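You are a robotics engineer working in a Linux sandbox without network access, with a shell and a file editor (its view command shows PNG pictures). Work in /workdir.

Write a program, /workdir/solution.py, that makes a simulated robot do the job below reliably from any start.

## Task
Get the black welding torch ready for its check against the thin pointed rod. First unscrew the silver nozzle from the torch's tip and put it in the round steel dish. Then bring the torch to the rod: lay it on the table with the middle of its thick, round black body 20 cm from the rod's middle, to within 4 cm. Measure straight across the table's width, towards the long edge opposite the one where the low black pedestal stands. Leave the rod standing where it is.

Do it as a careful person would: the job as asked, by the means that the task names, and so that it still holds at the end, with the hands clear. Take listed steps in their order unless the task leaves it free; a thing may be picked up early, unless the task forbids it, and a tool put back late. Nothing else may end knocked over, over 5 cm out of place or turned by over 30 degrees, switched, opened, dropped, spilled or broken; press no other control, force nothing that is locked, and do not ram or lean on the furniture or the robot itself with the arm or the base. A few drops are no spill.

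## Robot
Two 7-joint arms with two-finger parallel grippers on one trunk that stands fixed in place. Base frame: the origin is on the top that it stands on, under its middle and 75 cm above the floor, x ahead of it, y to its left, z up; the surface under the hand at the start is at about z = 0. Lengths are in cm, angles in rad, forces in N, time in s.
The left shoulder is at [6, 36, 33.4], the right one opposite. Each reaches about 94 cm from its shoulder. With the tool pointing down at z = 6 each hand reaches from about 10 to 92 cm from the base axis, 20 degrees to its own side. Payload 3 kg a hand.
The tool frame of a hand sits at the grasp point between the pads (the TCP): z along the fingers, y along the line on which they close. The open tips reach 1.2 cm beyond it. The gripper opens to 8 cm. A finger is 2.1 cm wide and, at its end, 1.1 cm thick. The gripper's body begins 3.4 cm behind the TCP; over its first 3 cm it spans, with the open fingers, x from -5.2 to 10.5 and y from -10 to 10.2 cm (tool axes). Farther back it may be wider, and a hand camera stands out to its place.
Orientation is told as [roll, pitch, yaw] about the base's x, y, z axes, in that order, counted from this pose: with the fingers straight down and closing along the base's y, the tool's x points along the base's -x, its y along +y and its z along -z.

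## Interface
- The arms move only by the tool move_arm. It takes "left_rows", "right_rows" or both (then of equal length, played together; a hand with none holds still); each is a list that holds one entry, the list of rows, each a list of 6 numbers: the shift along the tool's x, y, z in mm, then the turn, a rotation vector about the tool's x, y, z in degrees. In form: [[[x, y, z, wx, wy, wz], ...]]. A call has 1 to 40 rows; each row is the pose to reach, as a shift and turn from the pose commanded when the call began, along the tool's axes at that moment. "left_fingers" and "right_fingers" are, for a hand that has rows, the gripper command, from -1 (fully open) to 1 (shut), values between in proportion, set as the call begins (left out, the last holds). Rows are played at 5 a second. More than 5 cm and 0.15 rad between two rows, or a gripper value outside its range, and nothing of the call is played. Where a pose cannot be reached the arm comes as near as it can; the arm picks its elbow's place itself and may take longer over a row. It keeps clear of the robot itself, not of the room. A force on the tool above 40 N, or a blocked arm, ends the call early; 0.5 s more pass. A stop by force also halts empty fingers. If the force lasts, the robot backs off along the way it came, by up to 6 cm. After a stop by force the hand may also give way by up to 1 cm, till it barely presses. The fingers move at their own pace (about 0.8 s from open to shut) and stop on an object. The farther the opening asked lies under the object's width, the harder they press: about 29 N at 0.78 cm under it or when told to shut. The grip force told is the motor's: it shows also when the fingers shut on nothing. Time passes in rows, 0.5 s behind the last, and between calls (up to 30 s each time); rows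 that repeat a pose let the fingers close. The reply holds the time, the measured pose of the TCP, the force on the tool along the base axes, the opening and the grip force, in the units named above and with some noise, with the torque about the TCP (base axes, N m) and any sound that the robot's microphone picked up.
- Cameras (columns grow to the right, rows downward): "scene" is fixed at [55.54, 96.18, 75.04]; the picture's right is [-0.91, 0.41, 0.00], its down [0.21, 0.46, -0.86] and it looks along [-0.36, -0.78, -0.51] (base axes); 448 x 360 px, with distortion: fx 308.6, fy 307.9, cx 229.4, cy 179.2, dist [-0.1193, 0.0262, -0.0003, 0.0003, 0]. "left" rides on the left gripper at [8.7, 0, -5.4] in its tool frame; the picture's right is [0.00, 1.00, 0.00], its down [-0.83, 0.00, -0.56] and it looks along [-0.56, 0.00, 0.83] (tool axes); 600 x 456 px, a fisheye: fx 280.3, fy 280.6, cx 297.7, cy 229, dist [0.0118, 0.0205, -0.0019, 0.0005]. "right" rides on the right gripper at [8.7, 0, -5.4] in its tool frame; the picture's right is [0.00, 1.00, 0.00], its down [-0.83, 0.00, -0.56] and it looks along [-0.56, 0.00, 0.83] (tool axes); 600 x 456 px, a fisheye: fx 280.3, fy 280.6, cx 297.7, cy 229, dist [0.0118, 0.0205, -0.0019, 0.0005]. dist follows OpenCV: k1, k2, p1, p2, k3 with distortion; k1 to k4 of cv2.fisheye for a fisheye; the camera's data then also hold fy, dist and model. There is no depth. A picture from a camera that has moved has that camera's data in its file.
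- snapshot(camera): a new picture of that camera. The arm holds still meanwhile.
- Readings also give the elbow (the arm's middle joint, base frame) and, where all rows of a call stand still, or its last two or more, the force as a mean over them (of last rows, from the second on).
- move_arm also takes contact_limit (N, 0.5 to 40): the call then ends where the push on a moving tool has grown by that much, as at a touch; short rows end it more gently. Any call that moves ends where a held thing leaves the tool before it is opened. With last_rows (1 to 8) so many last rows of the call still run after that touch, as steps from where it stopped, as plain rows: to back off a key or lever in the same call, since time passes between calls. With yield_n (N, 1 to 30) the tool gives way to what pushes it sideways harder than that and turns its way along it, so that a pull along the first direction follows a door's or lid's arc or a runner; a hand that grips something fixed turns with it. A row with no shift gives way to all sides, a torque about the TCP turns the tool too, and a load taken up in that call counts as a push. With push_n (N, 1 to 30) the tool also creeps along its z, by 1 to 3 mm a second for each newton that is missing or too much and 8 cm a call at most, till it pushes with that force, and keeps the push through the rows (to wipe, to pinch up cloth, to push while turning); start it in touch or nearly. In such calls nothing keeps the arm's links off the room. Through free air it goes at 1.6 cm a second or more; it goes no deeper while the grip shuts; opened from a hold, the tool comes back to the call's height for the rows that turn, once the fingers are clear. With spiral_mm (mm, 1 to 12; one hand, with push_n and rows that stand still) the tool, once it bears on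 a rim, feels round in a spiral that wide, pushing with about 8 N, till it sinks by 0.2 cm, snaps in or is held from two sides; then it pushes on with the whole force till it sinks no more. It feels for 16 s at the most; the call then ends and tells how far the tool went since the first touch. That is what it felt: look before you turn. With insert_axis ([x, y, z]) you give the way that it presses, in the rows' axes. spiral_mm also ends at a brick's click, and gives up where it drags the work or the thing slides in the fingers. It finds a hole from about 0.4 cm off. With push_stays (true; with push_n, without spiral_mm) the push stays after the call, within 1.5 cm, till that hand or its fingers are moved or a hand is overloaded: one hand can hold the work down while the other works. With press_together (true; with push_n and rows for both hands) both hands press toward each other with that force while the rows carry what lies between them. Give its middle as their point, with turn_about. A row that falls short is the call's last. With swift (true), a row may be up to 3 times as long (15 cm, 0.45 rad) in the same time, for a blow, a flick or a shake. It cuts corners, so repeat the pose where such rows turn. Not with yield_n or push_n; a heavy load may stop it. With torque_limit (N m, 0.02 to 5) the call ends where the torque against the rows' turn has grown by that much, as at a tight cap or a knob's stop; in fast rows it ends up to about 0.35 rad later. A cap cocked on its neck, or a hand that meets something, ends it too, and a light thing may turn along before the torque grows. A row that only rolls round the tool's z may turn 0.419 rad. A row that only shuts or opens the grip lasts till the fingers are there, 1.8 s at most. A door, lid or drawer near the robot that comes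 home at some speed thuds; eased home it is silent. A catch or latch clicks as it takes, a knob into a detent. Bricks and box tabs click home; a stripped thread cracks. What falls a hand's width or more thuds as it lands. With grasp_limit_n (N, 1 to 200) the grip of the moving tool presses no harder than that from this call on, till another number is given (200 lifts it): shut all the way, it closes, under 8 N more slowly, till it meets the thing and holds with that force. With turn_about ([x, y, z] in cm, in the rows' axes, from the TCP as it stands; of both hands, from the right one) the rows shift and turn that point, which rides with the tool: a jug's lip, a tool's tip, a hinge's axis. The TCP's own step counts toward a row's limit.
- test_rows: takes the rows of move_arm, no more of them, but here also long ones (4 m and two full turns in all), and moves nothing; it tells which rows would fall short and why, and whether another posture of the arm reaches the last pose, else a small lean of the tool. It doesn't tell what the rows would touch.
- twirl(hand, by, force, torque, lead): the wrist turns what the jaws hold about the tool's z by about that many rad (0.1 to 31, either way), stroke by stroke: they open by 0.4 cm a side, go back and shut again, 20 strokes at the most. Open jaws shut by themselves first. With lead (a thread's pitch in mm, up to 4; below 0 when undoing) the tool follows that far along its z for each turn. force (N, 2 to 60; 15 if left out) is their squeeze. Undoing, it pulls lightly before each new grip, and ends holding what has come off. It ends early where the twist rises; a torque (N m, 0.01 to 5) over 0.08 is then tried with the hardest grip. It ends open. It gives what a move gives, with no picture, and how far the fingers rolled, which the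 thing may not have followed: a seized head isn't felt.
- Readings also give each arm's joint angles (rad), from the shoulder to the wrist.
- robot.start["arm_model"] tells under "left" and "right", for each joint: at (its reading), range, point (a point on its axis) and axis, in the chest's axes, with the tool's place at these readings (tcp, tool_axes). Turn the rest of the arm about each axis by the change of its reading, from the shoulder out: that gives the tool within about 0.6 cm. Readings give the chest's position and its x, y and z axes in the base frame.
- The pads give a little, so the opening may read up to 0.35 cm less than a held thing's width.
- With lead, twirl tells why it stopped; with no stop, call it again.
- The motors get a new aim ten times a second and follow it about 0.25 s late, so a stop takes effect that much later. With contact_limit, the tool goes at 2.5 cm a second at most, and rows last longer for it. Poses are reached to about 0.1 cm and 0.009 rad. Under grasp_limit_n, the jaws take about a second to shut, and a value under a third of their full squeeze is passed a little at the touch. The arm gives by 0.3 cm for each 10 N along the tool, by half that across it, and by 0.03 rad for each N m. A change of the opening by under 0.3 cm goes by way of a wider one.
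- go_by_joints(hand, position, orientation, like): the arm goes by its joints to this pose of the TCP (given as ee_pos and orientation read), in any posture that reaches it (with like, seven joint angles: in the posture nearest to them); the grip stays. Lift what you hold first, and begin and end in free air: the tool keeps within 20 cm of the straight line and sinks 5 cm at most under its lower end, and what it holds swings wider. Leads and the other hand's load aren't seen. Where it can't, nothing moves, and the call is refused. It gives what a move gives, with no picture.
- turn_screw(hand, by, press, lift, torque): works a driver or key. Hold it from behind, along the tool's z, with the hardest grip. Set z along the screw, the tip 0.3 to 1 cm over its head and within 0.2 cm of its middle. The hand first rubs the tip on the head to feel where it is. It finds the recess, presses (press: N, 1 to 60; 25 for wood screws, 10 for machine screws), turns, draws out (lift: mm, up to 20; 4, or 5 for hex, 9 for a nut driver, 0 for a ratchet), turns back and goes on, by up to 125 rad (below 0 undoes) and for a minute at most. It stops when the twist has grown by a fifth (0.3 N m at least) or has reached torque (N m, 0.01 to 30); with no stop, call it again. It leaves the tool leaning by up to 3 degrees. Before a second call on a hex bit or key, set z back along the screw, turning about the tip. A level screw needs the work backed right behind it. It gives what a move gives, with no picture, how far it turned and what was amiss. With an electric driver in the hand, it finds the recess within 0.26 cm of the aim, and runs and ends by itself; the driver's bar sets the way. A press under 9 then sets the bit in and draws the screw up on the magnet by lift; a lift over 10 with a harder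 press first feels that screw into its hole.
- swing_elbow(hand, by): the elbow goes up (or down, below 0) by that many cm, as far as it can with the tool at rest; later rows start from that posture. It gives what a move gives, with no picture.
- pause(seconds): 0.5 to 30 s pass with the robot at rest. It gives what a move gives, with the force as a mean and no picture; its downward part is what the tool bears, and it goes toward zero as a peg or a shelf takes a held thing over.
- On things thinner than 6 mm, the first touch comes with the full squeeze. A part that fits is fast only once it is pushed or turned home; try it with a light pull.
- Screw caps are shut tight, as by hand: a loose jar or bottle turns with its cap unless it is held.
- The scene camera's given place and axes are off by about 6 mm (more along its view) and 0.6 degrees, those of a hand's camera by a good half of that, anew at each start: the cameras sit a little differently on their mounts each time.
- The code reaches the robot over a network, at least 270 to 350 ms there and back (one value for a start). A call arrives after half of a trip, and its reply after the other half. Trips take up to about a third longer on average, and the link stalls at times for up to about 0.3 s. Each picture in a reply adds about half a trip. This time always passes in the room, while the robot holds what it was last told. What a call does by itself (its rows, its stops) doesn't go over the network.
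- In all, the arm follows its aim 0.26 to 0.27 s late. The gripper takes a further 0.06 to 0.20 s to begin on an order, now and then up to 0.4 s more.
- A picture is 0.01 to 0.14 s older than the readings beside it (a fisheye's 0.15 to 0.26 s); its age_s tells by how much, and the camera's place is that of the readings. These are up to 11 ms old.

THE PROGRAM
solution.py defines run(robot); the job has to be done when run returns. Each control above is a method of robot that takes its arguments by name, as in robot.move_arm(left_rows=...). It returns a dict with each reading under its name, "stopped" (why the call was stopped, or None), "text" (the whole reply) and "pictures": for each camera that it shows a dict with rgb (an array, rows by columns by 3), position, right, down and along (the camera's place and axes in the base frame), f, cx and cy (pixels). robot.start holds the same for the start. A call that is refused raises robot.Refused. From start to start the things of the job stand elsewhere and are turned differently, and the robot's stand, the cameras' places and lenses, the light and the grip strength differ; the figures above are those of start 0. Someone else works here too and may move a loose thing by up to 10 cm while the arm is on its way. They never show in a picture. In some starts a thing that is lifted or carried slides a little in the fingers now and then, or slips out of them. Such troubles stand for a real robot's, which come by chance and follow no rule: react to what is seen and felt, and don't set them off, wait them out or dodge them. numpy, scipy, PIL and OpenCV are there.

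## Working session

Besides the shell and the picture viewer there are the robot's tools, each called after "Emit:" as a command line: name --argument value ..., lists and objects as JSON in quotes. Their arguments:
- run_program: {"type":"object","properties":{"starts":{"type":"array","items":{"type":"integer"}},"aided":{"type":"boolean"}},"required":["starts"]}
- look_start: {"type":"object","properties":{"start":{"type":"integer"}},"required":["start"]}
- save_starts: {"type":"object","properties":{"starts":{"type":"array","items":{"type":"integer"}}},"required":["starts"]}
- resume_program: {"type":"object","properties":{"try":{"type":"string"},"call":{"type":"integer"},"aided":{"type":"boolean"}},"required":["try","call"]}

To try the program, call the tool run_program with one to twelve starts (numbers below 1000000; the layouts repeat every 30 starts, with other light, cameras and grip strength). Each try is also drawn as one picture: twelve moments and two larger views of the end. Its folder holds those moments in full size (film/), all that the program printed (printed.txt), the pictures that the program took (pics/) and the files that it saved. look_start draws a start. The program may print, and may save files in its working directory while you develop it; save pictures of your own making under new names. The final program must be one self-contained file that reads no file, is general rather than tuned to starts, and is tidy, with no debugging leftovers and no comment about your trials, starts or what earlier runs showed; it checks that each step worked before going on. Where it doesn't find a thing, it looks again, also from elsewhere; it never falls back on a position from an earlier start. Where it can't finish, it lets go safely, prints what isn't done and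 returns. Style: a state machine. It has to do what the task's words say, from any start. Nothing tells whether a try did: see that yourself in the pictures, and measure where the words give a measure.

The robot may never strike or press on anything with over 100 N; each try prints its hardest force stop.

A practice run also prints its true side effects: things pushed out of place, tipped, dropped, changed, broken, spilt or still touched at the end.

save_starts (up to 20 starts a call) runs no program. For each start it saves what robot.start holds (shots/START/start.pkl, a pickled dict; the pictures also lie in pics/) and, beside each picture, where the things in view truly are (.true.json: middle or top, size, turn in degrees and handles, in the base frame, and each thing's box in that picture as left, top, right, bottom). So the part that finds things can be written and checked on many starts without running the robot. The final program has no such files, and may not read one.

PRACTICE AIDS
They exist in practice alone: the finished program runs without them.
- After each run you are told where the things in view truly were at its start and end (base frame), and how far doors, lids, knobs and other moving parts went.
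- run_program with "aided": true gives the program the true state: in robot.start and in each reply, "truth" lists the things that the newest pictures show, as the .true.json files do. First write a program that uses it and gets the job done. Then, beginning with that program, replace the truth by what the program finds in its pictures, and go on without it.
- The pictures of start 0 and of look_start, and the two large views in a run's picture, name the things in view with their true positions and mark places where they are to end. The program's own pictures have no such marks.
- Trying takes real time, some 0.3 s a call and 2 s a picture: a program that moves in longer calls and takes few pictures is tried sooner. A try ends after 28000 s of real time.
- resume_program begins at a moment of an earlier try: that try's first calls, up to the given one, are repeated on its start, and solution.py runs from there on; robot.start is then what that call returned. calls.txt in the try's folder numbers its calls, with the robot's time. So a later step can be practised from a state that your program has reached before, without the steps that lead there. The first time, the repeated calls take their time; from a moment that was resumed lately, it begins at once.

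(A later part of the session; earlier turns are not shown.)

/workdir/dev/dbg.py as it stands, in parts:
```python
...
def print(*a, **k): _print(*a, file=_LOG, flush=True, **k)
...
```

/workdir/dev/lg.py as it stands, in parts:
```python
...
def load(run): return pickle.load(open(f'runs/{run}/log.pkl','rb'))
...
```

Emit:
run_program --starts '[200,201,202,203,204,205]' --aided true

```text
start 200: the program ran to its end; ended at 620 s after 264 calls; force stops 0; side effects: none; picture: runs/055_start200/film.png
truly, at the start (base frame, cm): welding torch middle [51.9, -26.4, 3.9], turned -19.0 degrees; gas nozzle middle [47.4, -10.9, 1.1], turned -19.0 degrees; steel parts dish middle [44.3, 37.2, 2.1], turned 39.0 degrees; welding table top top [30.0, 10.0, 0.0], turned -90.0 degrees; contact tip middle [45.9, 35.2, 1.7], turned 129.0 degrees; contact tip middle [44.8, 36.6, 1.7], turned 134.0 degrees; contact tip middle [43.7, 37.9, 1.7], turned 139.0 degrees; contact tip middle [42.7, 39.2, 1.7], turned 144.0 degrees; thin pointed rod middle [39.1, 2.9, 6.9], turned -78.0 degrees
truly, at the end (base frame, cm): welding torch middle [17.4, 12.1, 6.3], turned -101.0 degrees; gas nozzle middle [47.0, 38.8, 2.4], turned 40.0 degrees; steel parts dish middle [44.3, 37.2, 2.1], turned 39.0 degrees; welding table top top [30.0, 10.0, 0.0], turned -90.0 degrees; contact tip middle [45.9, 35.2, 1.7], turned 129.0 degrees; contact tip middle [44.8, 36.6, 1.7], turned 134.0 degrees; contact tip middle [43.7, 37.9, 1.7], turned 139.0 degrees
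Trouble: the right arm fell short of its way
Trouble: the right arm finds no free way
Trouble: the right arm finds no free way
Trouble: the right arm finds no free way
Trouble: the right arm finds no free way
Trouble: the right arm finds no free way
Trouble: the right arm finds no free way
Trouble: the right arm finds no free way
Trouble: the right arm finds no free way
Trouble: the right arm finds no free way
Trouble: the right arm finds no free way
Trouble: the right arm finds no free way
Not done: the nozzle is not seen in the dish.
Not done: the torch does not lie at its place by the rod.

start 201: the program ran to its end; ended at 303 s after 126 calls; force stops 0; side effects: none; picture: runs/055_start201/film.png
truly, at the start (base frame, cm): welding torch middle [51.9, -26.4, 3.9], turned -19.0 degrees; gas nozzle middle [47.4, -10.9, 1.1], turned -19.0 degrees; steel parts dish middle [59.5, 38.5, 2.1], turned 75.0 degrees; welding table top top [30.0, 10.0, 0.0], turned -90.0 degrees; contact tip middle [61.9, 37.8, 1.7], turned 165.0 degrees; contact tip middle [60.3, 38.3, 1.7], turned 170.0 degrees; contact tip middle [58.6, 38.7, 1.7], turned 175.0 degrees; contact tip middle [57.0, 39.2, 1.7], turned 180.0 degrees; thin pointed rod middle [39.1, 3.7, 6.9], turned -78.0 degrees
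truly, at the end (base frame, cm): welding torch middle [24.0, 10.5, 3.8], turned -58.0 degrees; gas nozzle middle [58.5, 35.2, 2.4], turned -104.0 degrees; steel parts dish middle [59.5, 38.5, 2.1], turned 75.0 degrees; welding table top top [30.0, 10.0, 0.0], turned -90.0 degrees; thin pointed rod middle [39.1, 3.7, 6.9], turned -78.0 degrees; contact tip middle [60.3, 38.3, 1.7], turned 170.0 degrees; contact tip middle [58.6, 38.7, 1.7], turned 175.0 degrees; contact tip middle [61.9, 37.8, 1.7], turned 165.0 degrees; contact tip middle [57.0, 39.2, 1.7], turned 180.0 degrees
== check call 123 t 301.6
    check [18.11  3.29  4.9   1.27  1.76  1.42  0.  ] [39.   3.6  0. ] 0.94

start 202: the program ran to its end; ended at 2013 s after 652 calls; force stops 0; side effects: none; picture: runs/055_start202/film.png
truly, at the start (base frame, cm): welding torch middle [46.9, -21.4, 3.9], turned -19.0 degrees; gas nozzle middle [42.4, -5.9, 1.1], turned -19.0 degrees; steel parts dish middle [43.8, 23.9, 2.1], turned 155.0 degrees; contact tip middle [42.7, 21.5, 1.7], turned -100.0 degrees; contact tip middle [43.4, 23.1, 1.7], turned -105.0 degrees; contact tip middle [44.1, 24.6, 1.7], turned -110.0 degrees; contact tip middle [44.9, 26.2, 1.7], turned -115.0 degrees
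truly, at the end (base frame, cm): welding torch middle [51.2, -16.5, 14.8], turned 11.0 degrees; gas nozzle middle [47.1, 21.9, 2.4], turned -25.0 degrees; steel parts dish middle [43.8, 23.9, 2.1], turned 155.0 degrees; welding table top top [25.0, 15.0, 0.0], turned -90.0 degrees; contact tip middle [44.9, 26.2, 1.7], turned -115.0 degrees; contact tip middle [44.1, 24.6, 1.7], turned -110.0 degrees; contact tip middle [43.4, 23.1, 1.7], turned -105.0 degrees; contact tip middle [42.7, 21.5, 1.7], turned -100.0 degrees
Trouble: there is no free way for the torch
Trouble: there is no free way for the torch
Trouble: there is no free way for the torch
Trouble: there is no free way for the torch
Trouble: there is no free way for the torch
Trouble: there is no free way for the torch
Trouble: there is no free way for the torch
Trouble: there is no free way for the torch
Trouble: there is no free way for the torch
Trouble: there is no free way for the torch
Trouble: there is no free way for the torch
Trouble: there is no free way for the torch
Not done: the nozzle is not seen in the dish.
Not done: the torch does not lie at its place by the rod.

start 203: the program ran to its end; ended at 1132 s after 433 calls; force stops 0; side effects: none; picture: runs/055_start203/film.png
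truly, at the start (base frame, cm): welding torch middle [51.9, -21.4, 3.9], turned -19.0 degrees; gas nozzle middle [47.4, -5.9, 1.1], turned -19.0 degrees; steel parts dish middle [52.6, 44.2, 2.1], turned 24.0 degrees; welding table top top [30.0, 15.0, 0.0], turned -90.0 degrees; thin pointed rod middle [41.8, 9.3, 6.9], turned -78.0 degrees; contact tip middle [53.6, 41.9, 1.7], turned 114.0 degrees; contact tip middle [52.9, 43.5, 1.7], turned 119.0 degrees
truly, at the end (base frame, cm): welding torch middle [48.1, -24.3, 14.8], turned -64.0 degrees; gas nozzle middle [48.9, -25.8, 31.1], turned -58.0 degrees; steel parts dish middle [52.6, 44.2, 2.1], turned 24.0 degrees; welding table top top [30.0, 15.0, 0.0], turned -90.0 degrees; contact tip middle [53.6, 41.9, 1.7], turned 114.0 degrees
 the nozzle does not come loose
Trouble: the right arm was stopped: stopped in row 4 (right hand): the force on the tool changed by as much as was asked; the commTrouble: the left hand does not feel the nozzle
Trouble: the torch has slid in the hand
Trouble: the left arm fell short of its way
Trouble: the left arm fell short of its way
Trouble: the left arm fell short of its way
Trouble: there is no free way for the torch
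Trouble: the right arm fell short of its way
Trouble: the left arm fell short of its way
Trouble: the torch has slid in the hand
Trouble: the right arm finds no free way
Not done: the nozzle is not seen in the dish.
Not done: the torch does not lie at its place by the rod.

start 204: the program ran to its end; ended at 325 s after 143 calls; force stops 0; side effects: none; picture: runs/055_start204/film.png
truly, at the start (base frame, cm): welding torch middle [51.9, -21.4, 3.9], turned -19.0 degrees; gas nozzle middle [47.4, -5.9, 1.1], turned -19.0 degrees; steel parts dish middle [41.7, 41.3, 2.1], turned 141.0 degrees; welding table top top [30.0, 15.0, 0.0], turned -90.0 degrees; thin pointed rod middle [44.2, 11.0, 6.9], turned -78.0 degrees; contact tip middle [41.1, 40.6, 1.7], turned -119.0 degrees; contact tip middle [40.0, 39.3, 1.7], turned -114.0 degrees; contact tip middle [42.2, 41.9, 1.7], turned -124.0 degrees; contact tip middle [43.2, 43.3, 1.7], turned -128.0 degrees
truly, at the end (base frame, cm): welding torch middle [27.2, 19.6, 3.8], turned -39.0 degrees; gas nozzle middle [43.5, 38.8, 2.4], turned -41.0 degrees; steel parts dish middle [41.7, 41.3, 2.1], turned 141.0 degrees; welding table top top [30.0, 15.0, 0.0], turned -90.0 degrees; thin pointed rod middle [44.2, 11.0, 6.9], turned -78.0 degrees
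Trouble: the right arm fell short of its way

start 205: the program ran to its end; ended at 311 s after 122 calls; force stops 0; side effects: none; picture: runs/055_start205/film.png
truly, at the start (base frame, cm): welding torch middle [51.9, -26.4, 3.9], turned -19.0 degrees; gas nozzle middle [47.4, -10.9, 1.1], turned -19.0 degrees; steel parts dish middle [56.0, 44.9, 2.1], turned 119.0 degrees; welding table top top [30.0, 10.0, 0.0], turned -90.0 degrees; thin pointed rod middle [47.7, 5.0, 6.9], turned -78.0 degrees; contact tip middle [53.7, 43.6, 1.7], turned -136.0 degrees; contact tip middle [55.2, 44.5, 1.7], turned -141.0 degrees; contact tip middle [56.7, 45.3, 1.7], turned -146.0 degrees; contact tip middle [58.2, 46.1, 1.7], turned -151.0 degrees
truly, at the end (base frame, cm): welding torch middle [32.3, 12.4, 3.8], turned -52.0 degrees; gas nozzle middle [56.8, 41.7, 2.4], turned -65.0 degrees; steel parts dish middle [56.0, 44.9, 2.1], turned 119.0 degrees; welding table top top [30.0, 10.0, 0.0], turned -90.0 degrees; thin pointed rod middle [47.7, 5.0, 6.9], turned -78.0 degrees; contact tip middle [53.7, 43.6, 1.7], turned -136.0 degrees; contact tip middle [55.2, 44.5, 1.7], turned -141.0 degrees; contact tip middle [56.7, 45.3, 1.7], turned -146.0 degrees; contact tip middle [58.2, 46.1, 1.7], turned -151.0 degrees
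== check call 119 t 309.3
    check [27.4   4.64  4.9   1.39  1.76  1.42  0.  ] [47.6  4.8  0. ] 0.26
```

```bash
cd /workdir && grep -vE "pull|mount|test " runs/055_start200/log.txt | cut -c1-210 | sed -n '/place_nozzle/,$p' | head -60
```

```text
== place_nozzle call 97 t 241.7
    reach left 7 margin 0.26 room 9.1 [-0.21  0.81  0.79  1.64  1.36  1.31  1.57] [-1.34 -1.16  1.24  2.62  1.09  1.37  1.52]
      TRUE gas nozzle [44.5 37.  23.9] 45.0 90
      fit [44.47 37.09  0.  ] 0.9 0.35
    dish [44.47 37.09  0.  ] [44.25 37.29  0.  ]
    copper 390.78 0.03 0.14
    reach left 3 margin 0.29 room 9.4 [-1.36 -1.21  1.24  2.61  1.11  1.42  1.49] [-1.45 -1.09  1.32  2.56  1.1   1.31  1.4 ]
      TRUE gas nozzle [46.9 38.6 11.3] 40.0 90
      fit [44.44 37.37  0.  ] 0.77 0.29
    dish [44.44 37.37  0.  ] [44.47 37.09  0.  ]
    in dish [0.01 0.05 0.02] [ 0.4  0.7 -0.9]
== survey call 106 t 262.2
    reach left 6 margin 0.50 room 8.0 [-1.44 -1.07  1.32  2.56  1.09  1.29  1.42] [-0.62 -0.81  0.77  2.38  0.63  1.67 -0.13]
      TRUE gas nozzle [47.  38.8  2.4] 40.0 90
    reach left 6 margin 1.16 room 16.6 [-0.57 -0.77  0.74  2.39  0.6   1.64 -0.1 ] [-0.31  0.27  0.53  1.48  0.06  1.96  0.23]
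      fit [39.   2.4  0. ] 0.92 0.27
      fit [44.54 36.73  0.  ] 0.68 0.19
      fit [47.15 38.41  2.4   2.1 ] 0.4 0.15
      fit [ 50.21 -34.21   1.     1.6 ] 0.29 0.29
    reach left 6 margin 0.88 room 19.0 [-0.33  0.27  0.56  1.48  0.06  1.96  0.23] [-0.26 -0.04  0.61  2.    0.45  2.07  0.28]
    reach left 6 margin 0.91 room 18.9 [-0.27 -0.04  0.62  2.    0.45  2.07  0.27] [-0.2   0.61  0.48  1.26  0.19  2.21  0.25]
      fit [39.   2.4  0. ] 0.92 0.27
      fit [44.45 36.84  0.  ] 0.47 0.23
      fit [46.94 38.64  2.4   2.53] 0.2 0.18
      fit [ 45.43 -24.76   1.     1.62] 0.37 0.33
    reach left 6 margin 0.52 room 17.5 [-0.22  0.62  0.52  1.26  0.18  2.21  0.26] [-0.31 -0.39  0.3   2.36  0.17  1.63 -0.11]
    reach left 6 margin 0.39 room 18.8 [-0.3  -0.39  0.29  2.36  0.17  1.63 -0.11] [0.05 0.91 0.52 0.5  0.05 2.56 0.57]
      fit [39.   2.4  0. ] 0.83 0.32
      fit [44.41 36.74  0.  ] 0.61 0.17
      fit [47.26 38.49  2.4   2.37] 0.37 0.22
      fit [ 3.17 13.28  1.    1.93] 0.32 0.29
== lay_torch call 121 t 287.4
    carry [[36.7, -11.8, 15.6, 2.5, 0.9], [20.4, -4.3, 15.5, 1.6, 1.6], [19.3, -6.2, 12.0, 1.4, 1.8]] [19.1   2.42  4.9   1.48  1.76  1.42  0.  ] score -3.94 270
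    lifted [ -0.8  -0.4 -13. ] [ 0.02 -0.02  0.  ] 3.63
    carried [  0.4  -0.3 -12.1] [ 0.02 -0.68  0.05] 3.63
    stop 125 move_arm stopped in row 40 (right hand): the force on the tool changed by as much as was asked; the
    touched [ 0.13 -0.03 -0.16] [ -0.3  -0.4 -10.5] 3.64
      bear [ -0.3  -0.4 -10.5] [19.77  8.65  3.54]
      bear [-0.3 -5.2 -2.7] [19.74  8.64  3.5 ]
      bear [-1.1 -5.9 -3.3] [19.74  8.65  3.5 ]
      bear [ 1.8 -2.9  1.7] [19.73  8.66  3.5 ]
      bear [ 2.9 -1.7 -1. ] [19.73  8.66  3.5 ]
Trouble: the right arm fell short of its way
== recover call 131 t 333.4
    back off right [20559.3, 7765.3, 272.4]
== survey call 135 t 335.8
    reach left 6 margin 0.48 room 13.3 [0.05 0.9  0.52 0.52 0.05 2.55 0.56] [-0.41 -0.69  0.64  2.4   0.53  1.58 -0.02]
      TRUE welding torch [23.3 10.2  3.8] -48.0 92
    reach right 12 margin 0.11 room 2.2 [-1.15 -0.84  2.41  1.88  0.36  1.41 -0.46] [-0.91  1.27  2.42  2.77 -1.32  2.14 -0.45]
      TRUE welding torch [17.4 12.1  6.3] -101.0 62
    reach left 6 margin 1.16 room 17.2 [-0.43 -0.7   0.65  2.4   0.54  1.58 -0.03] [-0.35  0.28  0.59  1.48  0.05  1.96  0.24]
    reach right 6 margin 1.14 room 13.4 [-0.92  1.25  2.42  2.77 -1.31  2.12 -0.46] [-0.85  0.58  1.33  1.47 -0.23  1.99  0.51]
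      fit [39.   2.8  0. ] 0.93 0.21
      fit [44.42 36.88  0.  ] 0.44 0.17
      fit [13.51  4.16  4.9   1.03  1.76 -1.42  0.  ] 0.3 0.17
    reach left 6 margin 0.88 room 19.0 [-0.37  0.28  0.61  1.48  0.04  1.96  0.25] [-0.36 -0.04  0.71  2.    0.45  2.07  0.28]
    reach right 6 margin 0.85 room 9.3 [-0.83  0.53  1.28  1.48 -0.19  1.98  0.48] [-1.26  0.34  1.75  2.03  0.29  1.95  0.55]
    reach left 6 margin 0.92 room 9.9 [-0.32 -0.04  0.67  2.    0.45  2.07  0.28] [-0.23  0.62  0.53  1.27  0.18  2.21  0.27]
    reach right 6 margin 0.94 room 18.9 [-1.25  0.36  1.75  2.03  0.28  1.94  0.57] [-0.45  0.74  0.9   1.27  0.03  2.19  0.43]
      fit [39.   2.8  0. ] 0.83 0.33
```

View /workdir/runs/055_start200/film.png

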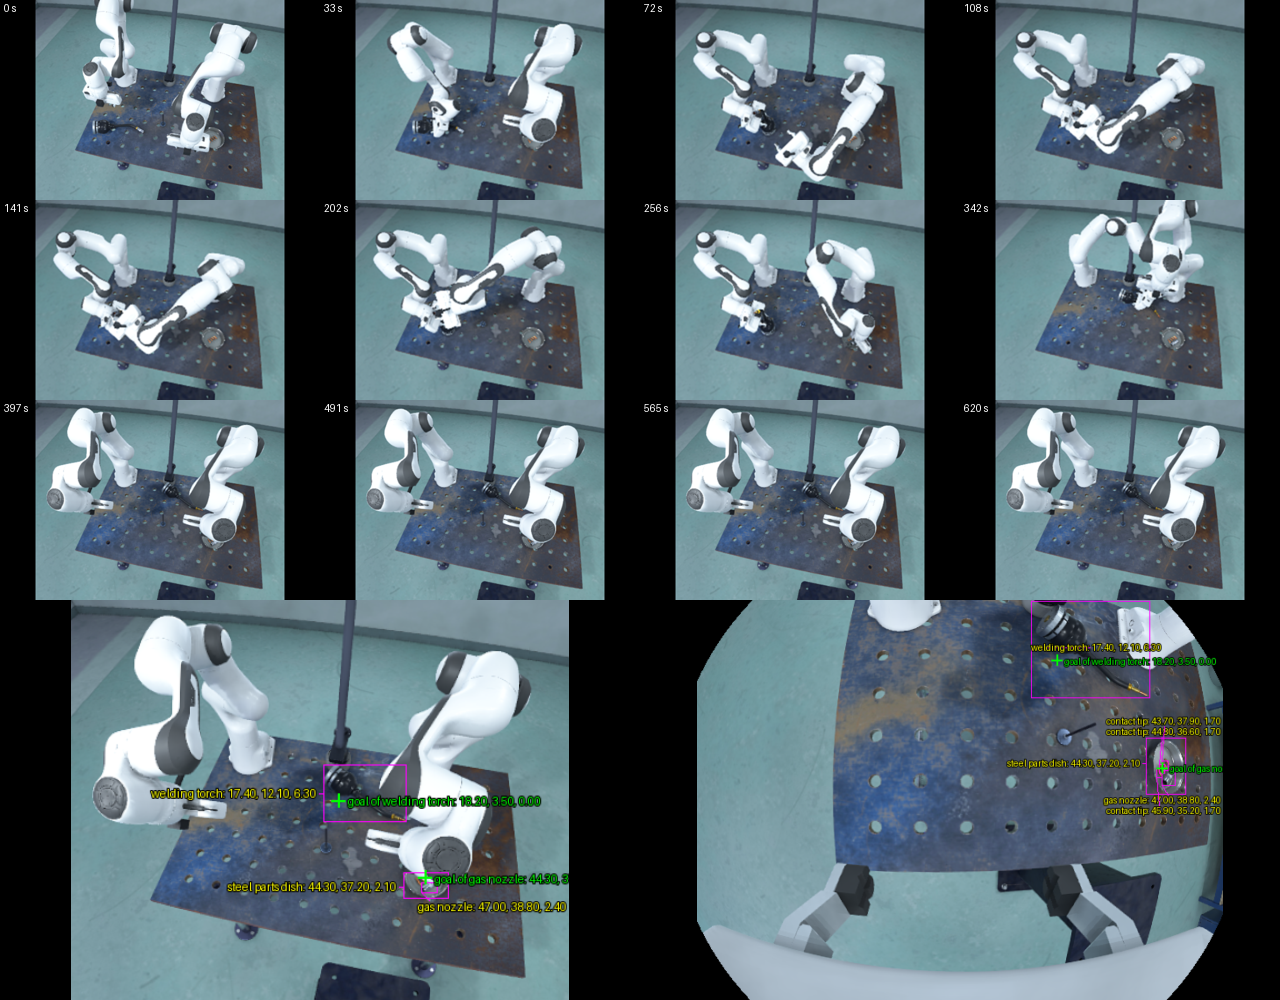

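```bash
cd /workdir && grep -vE "pull|mount|reach (l|r)" runs/055_start202/log.txt | cut -c1-230 | sed -n '/place_nozzle/,$p' | head -42; echo ------; grep -vE "mount|  fit" runs/055_start203/log.txt | cut -c1-190 | head -75
```

```text
== place_nozzle call 100 t 238.0
      TRUE gas nozzle [43.9 23.3 24. ] 0.0 89
      fit [43.89 23.82  0.  ] 0.86 0.29
    dish [43.89 23.82  0.  ] [43.88 23.6   0.  ]
    copper 404.05 0.03 0.15
      TRUE gas nozzle [46.3 22.5 11.4] -25.0 89
      fit [43.76 23.69  0.  ] 0.77 0.4
    dish [43.76 23.69  0.  ] [43.89 23.82  0.  ]
    in dish [ 0.09 -0.15  0.08] [ 0.7 -0.5  0.2]
== survey call 109 t 258.0
      TRUE gas nozzle [47.1 21.9  2.4] -25.0 90
      fit [22.4 10.   0. ] 0.63 0.28
      fit [43.86 23.61  0.  ] 0.69 0.16
      fit [47.09 23.01  2.4   0.79] 0.32 0.09
      fit [ 55.3  -28.9    1.     2.95] 0.38 0.35
      fit [22. 10.  0.] 0.61 0.31
      fit [43.92 23.59  0.  ] 0.59 0.18
      fit [45.91 21.95  2.4   1.13] 0.32 0.21
      fit [-2.03 17.73  1.    2.29] 0.33 0.3
      fit [22.4 10.   0. ] 0.64 0.24
      fit [44.   23.58  0.  ] 0.71 0.2
      fit [46.01 21.87  2.4   1.12] 0.41 0.17
      fit [ 5.02 44.07  1.    0.2 ] 0.34 0.3
== lay_torch call 124 t 279.6
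    carry [[45.1, 1.0, 20.2, 2.0, 0.5], [36.7, -3.6, 22.4, 1.0, 0.7], [3.5, 13.3, 19.9, 0.2, 1.8]] [ 1.92 11.99  4.9   0.3   1.76  1.42 -0.16] score -7.65 201
    test right hand would fall short: row 32, 33, 34, 35, 36, 37, 38 (row 32: the arm would meet the robot's body; short by 0.9 cm and 0.0 rad; no clear posture reaches the last pose from here; it does with th
    test right hand would fall short: row 33, 34, 35, 36, 37, 38 (row 33: the arm would meet the robot's body; short by 0.5 cm and 0.0 rad; no clear posture reaches the last pose from here; it does with the to
    test right hand would fall short: row 33, 34, 35, 36, 37, 38 (row 33: the arm would meet the robot's body; short by 1.4 cm and 0.017 rad; no clear posture reaches the last pose from here; it does with the 
    test right hand would fall short: row 33, 34, 35, 36, 37, 38 (row 33: the arm would meet the robot's body; short by 2.0 cm and 0.017 rad; no clear posture reaches the last pose from here; it does with the 
    test right hand would fall short: row 32, 33, 34, 35, 36, 37, 38 (row 32: the arm would meet the robot's body; short by 1.1 cm and 0.0 rad; no clear posture reaches the last pose from here; it does with th
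    carry [[48.2, -20.7, 16.4, 2.1, 0.6], [41.3, -16.1, 19.4, 1.6, 0.9], [3.2, 16.2, 19.4, 0.1, 1.8]] [ 2.04 11.87  4.9   0.27  1.76  1.42 -0.14] score -7.22 215
    test right hand would fall short: row 32, 33, 34, 35, 36, 37, 38 (row 32: the arm would meet the robot's body; short by 1.5 cm and 0.017 rad; no clear posture reaches the last pose from here; it does with 
    test right hand would fall short: row 32, 33, 34, 35, 36, 37, 38 (row 32: the arm would meet the robot's body; short by 1.2 cm and 0.017 rad; no clear posture reaches the last pose from here; it does with 
    test right hand would fall short: row 31, 32, 33, 34, 35, 36, 37, 38 (row 31: the arm would meet the robot's body; short by 1.6 cm and 0.017 rad; no clear posture reaches the last pose from here; it does w
    test right hand would fall short: row 31, 32, 33, 34, 35, 36, 37, 38 (row 31: the arm would meet the robot's body; short by 0.8 cm and 0.017 rad; no clear posture reaches the last pose from here; it does w
    test right hand would fall short: row 33, 34, 35, 36, 37, 38 (row 33: the arm would meet the robot's body; short by 2.0 cm and 0.017 rad; no clear posture reaches the last pose from here; it does with the 
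    carry [[51.8, -15.1, 10.5, 1.8, 0.5], [45.0, -9.9, 20.7, 1.2, 1.0], [3.8, 13.2, 20.6, 0.2, 1.8]] [ 1.94 12.09  4.9   0.28  1.76  1.42 -0.23] score -7.23 238
    test right hand would fall short: row 31, 32, 33, 34, 35, 36, 37, 38 (row 31: the arm would meet the robot's body; short by 0.5 cm and 0.0 rad; no clear posture reaches the last pose from here; it does wit
    test right hand would fall short: row 31, 32, 33, 34, 35, 36, 37, 38 (row 31: the arm would meet the robot's body; short by 0.7 cm and 0.0 rad; no clear posture reaches the last pose from here; it does wit
    test right hand would fall short: row 32, 33, 34, 35, 36, 37, 38 (row 32: the arm would meet the robot's body; short by 1.8 cm and 0.0 rad; no clear posture reaches the last pose from here; it does with th
    test right hand would fall short: row 32, 33, 34, 35, 36, 37, 38 (row 32: the arm would meet the robot's body; short by 1.2 cm and 0.0 rad; no clear posture reaches the last pose from here; it does with th
    test right hand would fall short: row 31, 32, 33, 34, 35, 36, 37, 38 (row 31: the arm would meet the robot's body; short by 0.7 cm and 0.0 rad; no clear posture reaches the last pose from here; it does wit
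------
      TRUE welding torch [ 51.9 -21.4   3.9] -19.0 92
      TRUE gas nozzle [47.4 -5.9  1.1] -19.0 92
      TRUE steel parts dish [52.6 44.2  2.1] 24.0 0
      TRUE thin pointed rod [41.8  9.3  6.9] -78.0 0
== survey call 0 t 0.0
    reach left 6 margin 0.46 room 16.9 [ 0.   -0.16  0.44  2.2   0.07  1.09  0.4 ] [-0.04 -0.58  0.36  2.42  0.37  1.48  0.15]
    reach right 6 margin 0.46 room 16.9 [ 0.15 -0.04  0.09  2.19  0.01  0.99  0.24] [ 0.03 -0.56  0.3   2.42  0.34  1.46  0.18]
    reach left 6 margin 1.16 room 17.8 [-0.05 -0.58  0.36  2.42  0.38  1.48  0.15] [-0.07  0.24  0.25  1.48  0.11  1.97  0.18]
    reach right 6 margin 1.16 room 17.7 [ 0.02 -0.56  0.31  2.42  0.34  1.47  0.18] [-0.04  0.24  0.21  1.48  0.12  1.97  0.17]
    table 0.67 1636.0 0.0
== take_torch call 9 t 10.6
    reach right 0 margin 0.44 room 11.3 [-0.06  0.24  0.24  1.48  0.11  1.97  0.18] [-0.21  0.06  0.96  2.38 -0.81  1.2  -0.72]
    sight [ 52.1  -30.81   4.9    1.96   1.76   1.42   0.  ] 0.64 moved [ 0.26 -0.42  0.   -0.  ]
    sight [ 52.07 -30.73   4.9    1.96   1.76   1.42   0.  ] 0.53 moved [-0.04  0.09  0.   -0.  ]
    at nut [0.06 0.1  0.06] [ 0.7 -0.2  1. ]
    shut [-2.25  0.89 -2.89] 3.64 25.2
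== stand_torch call 16 t 33.2
    carry [[48.0, -27.5, 10.6, 1.9, 1.2], [49.5, -24.4, 10.5, 1.8, 0.4], [48.7, -20.4, 10.2, 1.7, 0.0]] [ 47.94 -18.94   6.65   1.55   0.     1.42   0.  ] score -2.45 298
    test every row is in reach
    lifted [  0.8  -0.7 -12.5] [-0.02 -0.62 -0.05] 3.64
    carried [  0.    0.8 -12.2] [ 0.05  0.   -0.04] 3.62
    stop 20 move_arm stopped in row 16 (right hand): the force on the tool changed by as much as was asked; the
    touched [-0.07 -0.06  0.06] [ -0.6   0.2 -12.1] 3.62
      bear [ -0.6   0.2 -12.1] [ 47.87 -19.    13.11]
      bear [-1.2  2.8 -0.5] [ 47.89 -18.85  13.05]
      bear [-0.6  5.3  6.1] [ 47.89 -18.78  13.01]
== meet_nozzle call 22 t 61.0
    reach left 0 margin 0.44 room 5.9 [-0.12  0.25  0.31  1.48  0.1   1.96  0.19] [-0.14  0.73  0.51  1.73  1.37  1.54  1.47]
      TRUE welding torch [ 51.3 -19.2  14.8] -9.0 42
      TRUE gas nozzle [ 53.1 -19.8  31.2] -9.0 42
    nozzle [ 53.16 -19.87  31.07] [ 0.67 -0.15  0.73] prior [ 52.82 -19.79  31.31] [ 0.64 -0.11  0.76] 0.78
      pull -0.8 [-0.   -0.09 -0.01] 1.87
== loosen call 33 t 81.0
      pull 3.3 [0.02 0.   0.13] 1.88
      pull -0.5 [ 0.03 -0.03  0.04] 1.88
      pull -1.0 [0.01 0.01 0.11] 1.86
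      pull -0.4 [-0.02  0.    0.07] 1.87
      pull -0.7 [ 0.03 -0.05  0.18] 1.86
      pull -0.2 [0.02 0.02 0.11] 1.9
      pull -1.5 [-0.   -0.03  0.12] 1.9
      pull -2.4 [-0.01 -0.03  0.25] 1.92
      pull -1.4 [ 0.01 -0.04  0.15] 1.89
      pull -0.3 [-0.02 -0.02 -0.01] 1.87
Trouble: the nozzle does not come loose
== recover call 113 t 235.7
    back off left [2.7, 3.1, 8.7]
    test every row is in reach
    stop 118 move_arm stopped in row 2 (right hand): the force on the tool changed by as much as was asked; the 
      bear [ -0.5  -0.7 -12.8] [ 47.72 -18.93  13.84]
      bear [-1.8  0.1  2.2] [ 47.65 -18.92  13.79]
      bear [-2.1  2.3 -0.9] [ 47.66 -18.93  13.8 ]
    back off right [2.9, 5.8, 38.2]
    test every row is in reach
== survey call 123 t 260.3
    reach left 6 margin 0.51 room 10.7 [0.81 0.02 0.06 2.15 1.81 0.27 1.9 ] [-0.7  -0.86  0.81  2.37  0.67  1.71 -0.18]
      TRUE welding torch [ 50.6 -18.9  14.8] -6.0 42
      TRUE gas nozzle [ 52.3 -19.1  31.1] 1.0 42
    reach right 6 margin 0.50 room 4.6 [-1.85  0.45  1.68  2.61  0.77  0.87 -2.34] [-0.69 -0.86  0.81  2.38  0.67  1.71 -0.18]
    reach left 6 margin 1.16 room 13.9 [-0.68 -0.85  0.8   2.38  0.67  1.71 -0.18] [-0.38  0.28  0.61  1.48  0.05  1.96  0.25]
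    reach right 6 margin 1.16 room 8.5 [-0.69 -0.87  0.81  2.38  0.68  1.71 -0.18] [-0.35  0.27  0.59  1.48  0.05  1.96  0.24]
== take_torch call 132 t 275.9
    reach right 0 margin 0.39 room 5.4 [-0.38  0.28  0.62  1.48  0.04  1.96  0.25] [-0.41  0.18  0.02  2.31  0.85  1.39 -2.57]
    sight [ 47.18 -18.71   6.65   2.15   0.     1.42   0.  ] 0.68 moved [0.13 0.05 0.   0.46]
    sight [ 46.85 -18.38   6.65   3.07   0.     1.42   0.  ] 0.58 moved [-0.33  0.32  0.    0.92]
    at nut [0.13 0.11 0.23] [ 1.3 -0.3 -0.4]
    shut [ 0.43 10.71  0.  ] 3.66 24.8
== stand_torch call 139 t 300.8
    carry [[47.1, -18.9, 10.5, 2.6, 0.0], [47.6, -19.0, 10.5, 1.8, 0.0], [47.8, -19.2, 10.2, 1.7, 0.0]] [ 47.99 -18.99   6.65   1.57   0.     1.42   0.  ] score -1.99 301
    test every row is in reach
    stop 141 move_arm stopped in row 4 (right hand): the force on the tool changed by as much as was asked; the 
Trouble: the right arm was stopped: stopped in row 4 (right hand): the force on the tool changed by as much as was asked; the commanded pose now lies on the row's line, as far along as the t
== recover call 141 t 315.3
    stop 143 move_arm stopped in row 3 (right hand): the force on the tool changed by as much as was asked; the 
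      bear [-2.9 -2.6 -4.6] [ 46.37 -18.12  13.21]
      bear [-3.6 -2.4 -2.2] [ 46.35 -18.11  13.21]
```

```bash
cd /workdir && sed -n '/== loosen/,/== recover/p' runs/055_start203/log.txt | cut -c1-150 | head -14; ls runs/055_start203; sed -n 34,48p runs/055_start203/calls.txt | cut -c1-260; for s in 200 201 202 204 205; do grep -E "shut|== loosen|== unscrew|off after" runs/055_start$s/log.txt | head -4 | tr '\n' ' ' | cut -c1-200; echo; done; grep -B12 -A22 Trouble runs/055_start204/log.txt | grep -vE "reach (l|r)" | cut -c1-200
```

```text
== loosen call 33 t 81.0
      pull 3.3 [0.02 0.   0.13] 1.88
    stop 37 move_arm stopped in row 2 (left hand): the torque grew by the amount asked; the commanded pose is n
      pull -0.5 [ 0.03 -0.03  0.04] 1.88
    stop 45 move_arm stopped in row 2 (left hand): the torque grew by the amount asked; the commanded pose is n
      pull -1.0 [0.01 0.01 0.11] 1.86
    stop 53 move_arm stopped in row 2 (left hand): the torque grew by the amount asked; the commanded pose is n
      pull -0.4 [-0.02  0.    0.07] 1.87
    stop 61 move_arm stopped in row 2 (left hand): the torque grew by the amount asked; the commanded pose is n
      pull -0.7 [ 0.03 -0.05  0.18] 1.86
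    stop 69 move_arm stopped in row 2 (left hand): the torque grew by the amount asked; the commanded pose is n
      pull -0.2 [0.02 0.02 0.11] 1.9
    stop 77 move_arm stopped in row 2 (left hand): the torque grew by the amount asked; the commanded pose is n
      pull -1.5 [-0.   -0.03  0.12] 1.9
calls.txt
film
film.png
log.pkl
log.txt
pics
printed.txt
solution.py
34 83.3 s move_arm
35 85.7 s move_arm
36 88.0 s move_arm
37 89.0 s move_arm
38 91.3 s move_arm
39 92.5 s move_arm
40 95.5 s move_arm
41 97.1 s move_arm
42 99.1 s move_arm
43 101.7 s move_arm
44 103.9 s move_arm
45 105.1 s move_arm
46 107.3 s move_arm
47 109.3 s move_arm
48 111.5 s move_arm
    shut [-4.41 -0.22 -4.03] 3.66 29.2 == loosen call 34 t 87.3 == unscrew call 46 t 113.4     off after 11 

    shut [-3.4   0.36 -2.76] 3.63 23.3 == loosen call 33 t 83.1 == unscrew call 45 t 108.6     off after 11 

    shut [-2.65 -0.43 -2.46] 3.63 20.7 == loosen call 37 t 89.4 == unscrew call 49 t 116.0     off after 11 

    shut [-0.78  4.09 -3.86] 3.63 42.7 == loosen call 33 t 83.1 == unscrew call 45 t 109.6     off after 11 

    shut [-2.93  0.55 -3.92] 3.61 29.8 == loosen call 33 t 84.8 == unscrew call 45 t 111.8     off after 11 

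== lay_torch call 110 t 261.4
    carry [[41.4, -8.4, 10.5, 1.9, 0.8], [30.2, -8.2, 10.5, 1.9, 1.4], [25.2, 6.4, 8.4, 1.6, 1.8]] [24.26 11.17  4.9   1.64  1.76  1.42  0.  ] score -3.01 278
    test every row is in reach
    lifted [  0.2   0.  -13.2] [ 0.04 -0.01 -0.05] 3.62
    carried [ -0.2  -1.2 -12.5] [ 0.01 -0.75  0.05] 3.62
    stop 114 move_arm stopped in row 24 (right hand): the force on the tool changed by as much as was asked; the
    touched [ 0.04  0.14 -0.02] [ -0.6   1.2 -10.8] 3.62
      bear [ -0.6   1.2 -10.8] [23.89 17.58  3.68]
      bear [-1.4  3.2 -5.9] [23.9  17.55  3.64]
      bear [-1.5 -1.5  5.2] [23.89 17.55  3.64]
      bear [-1.3  1.7  1.4] [23.89 17.55  3.64]
      bear [-2.  -0.1 -0.9] [23.92 17.54  3.65]
Trouble: the right arm fell short of its way
== recover call 121 t 307.0
    back off right [1.8, 0.5, 0.7]
    test right hand would fall short: row 1, 2 (row 1: the arm would meet the other arm; short by 12.0 cm and 0.0 rad; no clear posture reaches the last pose from here)
    test right hand would fall short: row 1, 2 (row 1: the arm would meet the other arm; short by 12.0 cm and 0.0 rad; no clear posture reaches the last pose from here)
    test right hand would fall short: row 1, 2 (row 1: the arm would meet the other arm; short by 12.0 cm and 0.0 rad; no clear posture reaches the last pose from here)
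== survey call 125 t 309.3
    REFUSED 126 go_by_joints it found no way there; nothing moved
    REFUSED 127 go_by_joints it found no way there; nothing moved
    REFUSED 128 go_by_joints it found no way there; nothing moved
    REFUSED 129 go_by_joints it found no way there; nothing moved
    REFUSED 130 go_by_joints it found no way there; nothing moved
    REFUSED 131 go_by_joints it found no way there; nothing moved
    REFUSED 132 go_by_joints it found no way there; nothing moved
    REFUSED 133 go_by_joints it found no way there; nothing moved
```

```bash
cd /workdir && ls runs | tr '\n' ' ' | sed 's/_start/:/g'; echo; for k in 28 29 30 31 32; do echo "--- e$k"; cat dev/e$k.py | cut -c1-220; done; python3 - <<'E'
import pickle,glob
for r in sorted(glob.glob('/workdir/runs/055*/log.pkl')):
    L=pickle.load(open(r,'rb')); print(r[-20:-8],[v['readings']['left_grip_force'] for v in L['views'] if v['state']=='place_nozzle'][:1],[v['readings']['right_grip_force'] for v in L['views'] if v['state']=='meet_nozzle'][:1])
E
```

```text
004:1 005:1 006:1 007:1 008:1 009:1 010:1 011:1 012:1 013:1 014:1 015:2 015:5 015:8 016:1 017:1 018:1 019:1 020:1 021:1 022:1 023:1 024:1 025:1 026:2 027:1 028:121 028:31 028:61 028:91 029:1 029:2 029:61 030:1 031:1 031:2 032:2 033:2 034:1 035:1 036:2 037:2 038:2 039:2 040:2 041:2 042:2 043:2 044:30 044:33 045:60 045:64 045:69 045:72 045:73 045:76 045:79 045:82 045:85 045:87 045:88 045:89 046:2 047:1 048:0 048:2 048:3 049:3 050:3 051:0 051:3 051:4 052:0 052:5 052:6 052:7 052:8 052:9 053:0 054:0 054:10 054:11 054:12 054:6 054:7 054:8 054:9 055:200 055:201 055:202 055:203 055:204 055:205 
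--- e28
def run(robot):
    b=Bot(robot); g='left'; h='right'
    b.last=robot.pause(seconds=0.5)
    def RR(psi,ck): return rotv(n*np.radians(psi))@frame(unit(-Z+n*n[2]),n)@rotv([0,0,ck])
    t=true_torch(robot.snapshot(camera=g)); N=t['N']; n=t['R'][:,2]; tot=0; s0=0
    for k in range(12):
        b.move(g,N,RR(-100,CK),turn=0.14,fingers=0); b.grip(g,1,4); p1,R1=b.pose(g); a=R1.T@n
        m=int(np.ceil(60/STEP))
        l=b.last=robot.move_arm(left_rows=[[[0,0,0,*(a*60*j/m)] for j in range(1,m+1)]],swift=m<8); p,R2=b.pose(g)
        b.grip(g,0,2)
        r=robot.snapshot(camera=g); T={x['name']:x for x in r['truth']}; z=T['gas nozzle']; s=spin(r); tot+=(s-s0+90)%360-90; s0=s
        N=np.array(z['centre']); print('%d:%d z%.1f'%(k,tot,(R2.T@(N-p))[2]),end=' ')
        if tot>50: break
    for lim in (0.04,0.06,0.08):
        b.move(g,N,RR(-100,0),turn=0.14,fingers=0); b.grip(g,1,4); p1,R1=b.pose(g); a=R1.T@n
        l=b.last=robot.move_arm(left_rows=[[[0,0,0,*(a*60*j/12)] for j in range(1,13)]],torque_limit=lim); print(lim,l['stopped']); b.grip(g,0,2)
    b.move(g,N,RR(-70,0)); p,R=b.pose(g); b.move(g,p-R[:,2]*12,R,fingers=-1)
    b.last=robot.go_by_joints(hand=g,position=[55,15,35],orientation=[0,0.6,1.1],like=[0.35,0.475,0.335,1.89,1.13,0.97,0.98])
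    t=tr(b); p,R=b.pose(h); C=t['B']+20*t['ax']; hx=unit(-R[:,2]*[1,1,0]); al0=np.degrees(np.arccos(-t['ax'][2]))
    def P(al,u):
        Q=rotv(Z*np.radians(25*u))@rotv(np.cross(Z,hx)*np.radians(al0-al)); a=np.radians(al)
        c=C+np.array([1,-10,0])*u; c[2]=max(4.9,6.5*np.cos(a)+4.4*np.sin(a))-0.2+1.2*(al<25)
        return c+Q@(p-C),Q@R
    path(b,h,[P(al0,0),P(al0,1)]); path(b,h,[P(24,1),P(40,1),P(55,1)]); b.show(h); t=tr(b); n=t['R'][:,2]
    Rl=frame(-n,Z); Gn=t['N']+n*0.5
    b.move(g,Gn+n*10,Rl); b.snap(g); b.move(g,Gn,Rl,step=1); b.show(g)
    for k in range(8):
        r=b.last=robot.twirl(hand=g,by=-6.28,lead=-2,force=12); print([l for l in r['text'].split('\n') if not l.startswith(('left_','right_','chest'))],r['left_gripper_width'],r['left_force'])
        T={x['name']:x for x in robot.snapshot(camera=g)['truth']}; p,R=b.pose(g); N=np.array(T['gas nozzle']['centre']); print(R.T@(N-p),'d %.2f'%((N-T['welding torch']['centre'])@n),T['gas nozzle']['yaw'])
        if r['stopped']: break
    b.snap('scene')
--- e29
def run(robot):
    b=Bot(robot); g='left'; h='right'
    b.last=robot.pause(seconds=0.5)
    def RR(psi,ck): return rotv(n*np.radians(psi))@frame(unit(-Z+n*n[2]),n)@rotv([0,0,ck])
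    t=true_torch(robot.snapshot(camera=g)); N=t['N']; n=t['R'][:,2]; tot=0; s0=0
    for k in range(30):
        b.move(g,N,RR(-105,CK*(tot<45)),turn=0.14,fingers=0); b.grip(g,1,4); p1,R1=b.pose(g); a=R1.T@n
        m=int(np.ceil(60/STEP)) if tot<45 else 8
        l=b.last=robot.move_arm(left_rows=[[[0,0,0,*(a*60*j/m)] for j in range(1,m+1)]],swift=m<8); p,R2=b.pose(g)
        if tot>560:
            l2=b.last=robot.move_arm(left_rows=[[[*(a*j*2),0,0,0] for j in range(1,16)]],contact_limit=4); dp=(b.pose(g)[0]-p)@n
            print('pull dp %.2f'%dp,R2.T@l['left_force'],R2.T@l2['left_force'],R2.T@l2['left_moment'],l2['stopped'] and l2['stopped'][:70])
            if dp>2: break
            b.move(g,p,R2)
        b.grip(g,0,2)
        r=robot.snapshot(camera=g); T={x['name']:x for x in r['truth']}; z=T['gas nozzle']; tt=T['welding torch']; s=spin(r); tot+=(s-s0+90)%360-90; s0=s
        N=np.array(z['centre']); print('%d:%d z%.1f d%.2f'%(k,tot,(R2.T@(N-p))[2],(N-tt['centre'])@n),end=' ')
        if tot>1000: break
    b.snap(g); l2=b.last=robot.move_arm(left_rows=[[[*(a*j*4),0,0,0] for j in range(1,11)]],contact_limit=8); b.show(g); b.snap(g)
--- e30
Z=np.array([0,0,1.])
def run(robot):
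    b=Bot(robot); out={'start':robot.start['pictures'],'arm_model':robot.start['arm_model']}; T={t['name']:t for t in robot.start['truth']}; tips=[]
    def both(L,R):
        n=max(len(b.rows('left',*L)),len(b.rows('right',*R)))
        b.last=robot.move_arm(left_rows=[b.rows('left',*L,n=n)],right_rows=[b.rows('right',*R,n=n)])
        for h,P in(('left',L),('right',R)):
            e=np.linalg.norm(b.pose(h)[0]-P[0])
            if e>0.5: print('short',h,e)
    def snap(c,name):
        r=robot.snapshot(camera=c); out[name]=r['pictures'][c]; out[name+'_q']={h:b.last[h+'_joint angles'] for h in('left','right')}; T.update({t['name']:t for t in r['truth']})
        tt=[t for t in r['truth'] if t['name']=='contact tip']
        if len(tt)>len(tips): tips[:]=tt
    X=np.array([1.,0,0])
    both(look_pose(np.array([52,26,52.]),[54,22,0],X),look_pose(np.array([52,-26,52.]),[54,-22,0],X))
    snap('left','L1'); snap('right','R1'); snap('scene','S1')
    both(look_pose(np.array([30,20,46.]),[48,14,0],X),look_pose(np.array([30,-20,46.]),[48,-14,0],X))
    snap('left','L2'); snap('right','R2')
    t=true_torch({'truth':list(T.values())}); hx=unit([*t['ax'][:2],0]); G=t['B']+12.5*t['ax']; D=np.array(T['steel parts dish']['centre'])
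    Rg=frame(hx*np.sin(.5)-Z*np.cos(.5),hx)
    b.move('left',*look_pose(np.array([50,36,50.]),[52,36,0],X))
    b.move('right',G+Z*18,frame(-Z,hx)); snap('right','RT'); b.move('right',G-Rg[:,2]*12,Rg); snap('right','RT2')
    b.move('right',G+Z*18,frame(-Z,hx)); b.move('right',np.array([45,-45,35.]),R0)
    b.move('left',D+Z*18,R0); snap('left','LD')
    out['T']=T; out['tips']=tips; out['torch']=t; pickle.dump(out,open('sv.pkl','wb'))
--- e31
def run(robot):
    b=Bot(robot); h='right'; t=true_torch(robot.start); B,ax=t['B'],t['ax']; hx=unit([ax[0],ax[1],0]); be=np.radians(41)
    Rg=frame(hx*np.sin(be)-Z*np.cos(be),hx); G=B+ax*12.5-Rg[:,2]*0.0
    b.move(h,G-Rg[:,2]*10,Rg,fingers=-0.6); b.move(h,G,Rg,step=1,contact_limit=8); b.show(h); b.grip(h,1,8); tr(b)
    for dz in (2,5):
        b.move(h,G+Z*dz,Rg,step=0.5); b.show(h); tr(b)
    for k in range(3):
        b.last=robot.pause(seconds=10); tr(b)
    b.snap('scene'); b.snap(h)
    R2=rotv(Z*-0.8)@Rg
    b.move(h,G+[-15,5,18],R2,step=2); b.show(h); tr(b)
    b.move(h,G+[0,0,4],Rg,step=2); tr(b); b.move(h,G-Z*0.5,Rg,step=0.4,contact_limit=9); b.show(h); tr(b)
    b.grip(h,-0.5,5); b.move(h,G-Rg[:,2]*10,Rg); tr(b)
--- e32
def run(robot):
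    a=Arms(robot); ch=a.chains['right']; out=[]
    rng=np.random.default_rng(1)
    C=[lying(1.36+dx,-20+dy,np.radians(h),1.45) for h in (0,15,30,135,150,165,180) for dx,dy in ((0,0),(0,2),(2,0),(-2,0),(0,-2))]
    C+=[lying(x,y,np.radians(h),1.45) for x,y,h in ((12,3,-75),(11,3,-90),(11,3,-105),(12,-3,75),(11,-3,90),(11,-3,105),(10,-3,120),(2.6,11,22),(2.6,11,10),(2.6,11,0),(12,22,27),(12,24,10),(12,24,40),(5.8,-13.5,26),(5.8,
    for e in C:
        P=holding(e); poses=steps([a.pose('right'),shifted(P,Z*20),P],100,1.0)
        t=robot.test_rows(right_rows=in_robot_units(a.rows('right',poses)))['text']
        seeds=ch.home+rng.normal(size=(40,7))*[1,0.5,1,0.3,0.9,0.4,1.5]
        q,m=ch.solve(holding(np.tile(e,(40,1))),seeds,60); k=m.argmax()
        g=gaps(put(P,HAND_SHAPE),TRUNK)
        print(e[:2],int(np.degrees(e[3])),'gap %.1f (%d) m %.2f'%(g.min(),g.argmin(),m[k]),q[k],'|',t[t.find('('):][:230] if 'short' in t else 'OK')
    _LOG.close()
055_start200 [28.7] [29.2]
055_start201 [22.9] [23.4]
055_start202 [20.9] [21.0]
055_start203 [] [25.0]
055_start204 [43.2] [43.3]
055_start205 [29.8] [29.7]
```

```bash
cd /workdir && for r in runs/0{0,1,2,3,4}*; do if tail -32 $r/solution.py | grep -q "twirl"; then echo "== $r: $(tail -32 $r/solution.py | grep -o 'twirl([^)]*)' | sort -u | tr '\n' ' ')"; grep -ihE "twist|rolled|slip" $r/printed.txt $r/log.txt 2>/dev/null | head -2 | cut -c1-260; fi; done | head -70
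```

```text
== runs/007_start1: twirl(hand=g,by=-6.3,lead=-1.5,torque=1.0) 
['clock: 70.9', 'fingers rolled: -6.301', 'strokes: 3']
['clock: 103.6', 'fingers rolled: -6.301', 'strokes: 3']
== runs/008_start1: twirl(hand=g,by=-5.5,lead=-1.5,torque=1.0,force=60) 
['clock: 64.6', 'fingers rolled: 0.0', 'strokes: 0', 'stopped: the jaws are shut, and hold nothing'] the jaws are shut, and hold nothing
== runs/009_start1: twirl(hand=g,by=-1.5 if k<3 else -5.5,lead=-1.5,torque=1.0,force=60) 
['clock: 63.9', 'fingers rolled: -0.541', 'strokes: 2', 'stopped: it turns too hard, or the strokes slip, at about 0.35 N m'] it turns too hard, or the strokes slip, at about 0.35 N m
['clock: 67.0', 'fingers rolled: 0.0', 'strokes: 0', 'stopped: the jaws are shut, and hold nothing'] the jaws are shut, and hold nothing
== runs/010_start1: twirl(hand=g,by=-1.5 if k<3 else -5.5,lead=-1.5,torque=1.0,force=60) 
['clock: 53.0', 'fingers rolled: -1.501', 'strokes: 2'] None
['clock: 75.3', 'fingers rolled: -1.501', 'strokes: 2'] None
== runs/030_start1: twirl(hand=g,by=-6.28,lead=-1.5,force=20) 
 7.0 ['clock: 124.0', 'fingers rolled: 0.0', 'strokes: 0', 'stopped: the jaws are shut, and hold nothing'] 0.0 16.444147895224003 -15.0 [0.24 1.42 7.81]
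== runs/042_start2: twirl(hand=g,by=-6.28,lead=-2,force=12) 
['clock: 176.0', 'fingers rolled: -6.283', 'strokes: 7'] 3.13 [-0.2, -0.3, -0.7]
['clock: 208.7', 'fingers rolled: -3.142', 'strokes: 4', 'stopped: it has come off its thread and is still held'] 1.95 [-0.6, 0.0, -1.2]tail: cannot open 'runs/020_start1/solution.py' for reading: No such file or directory
```

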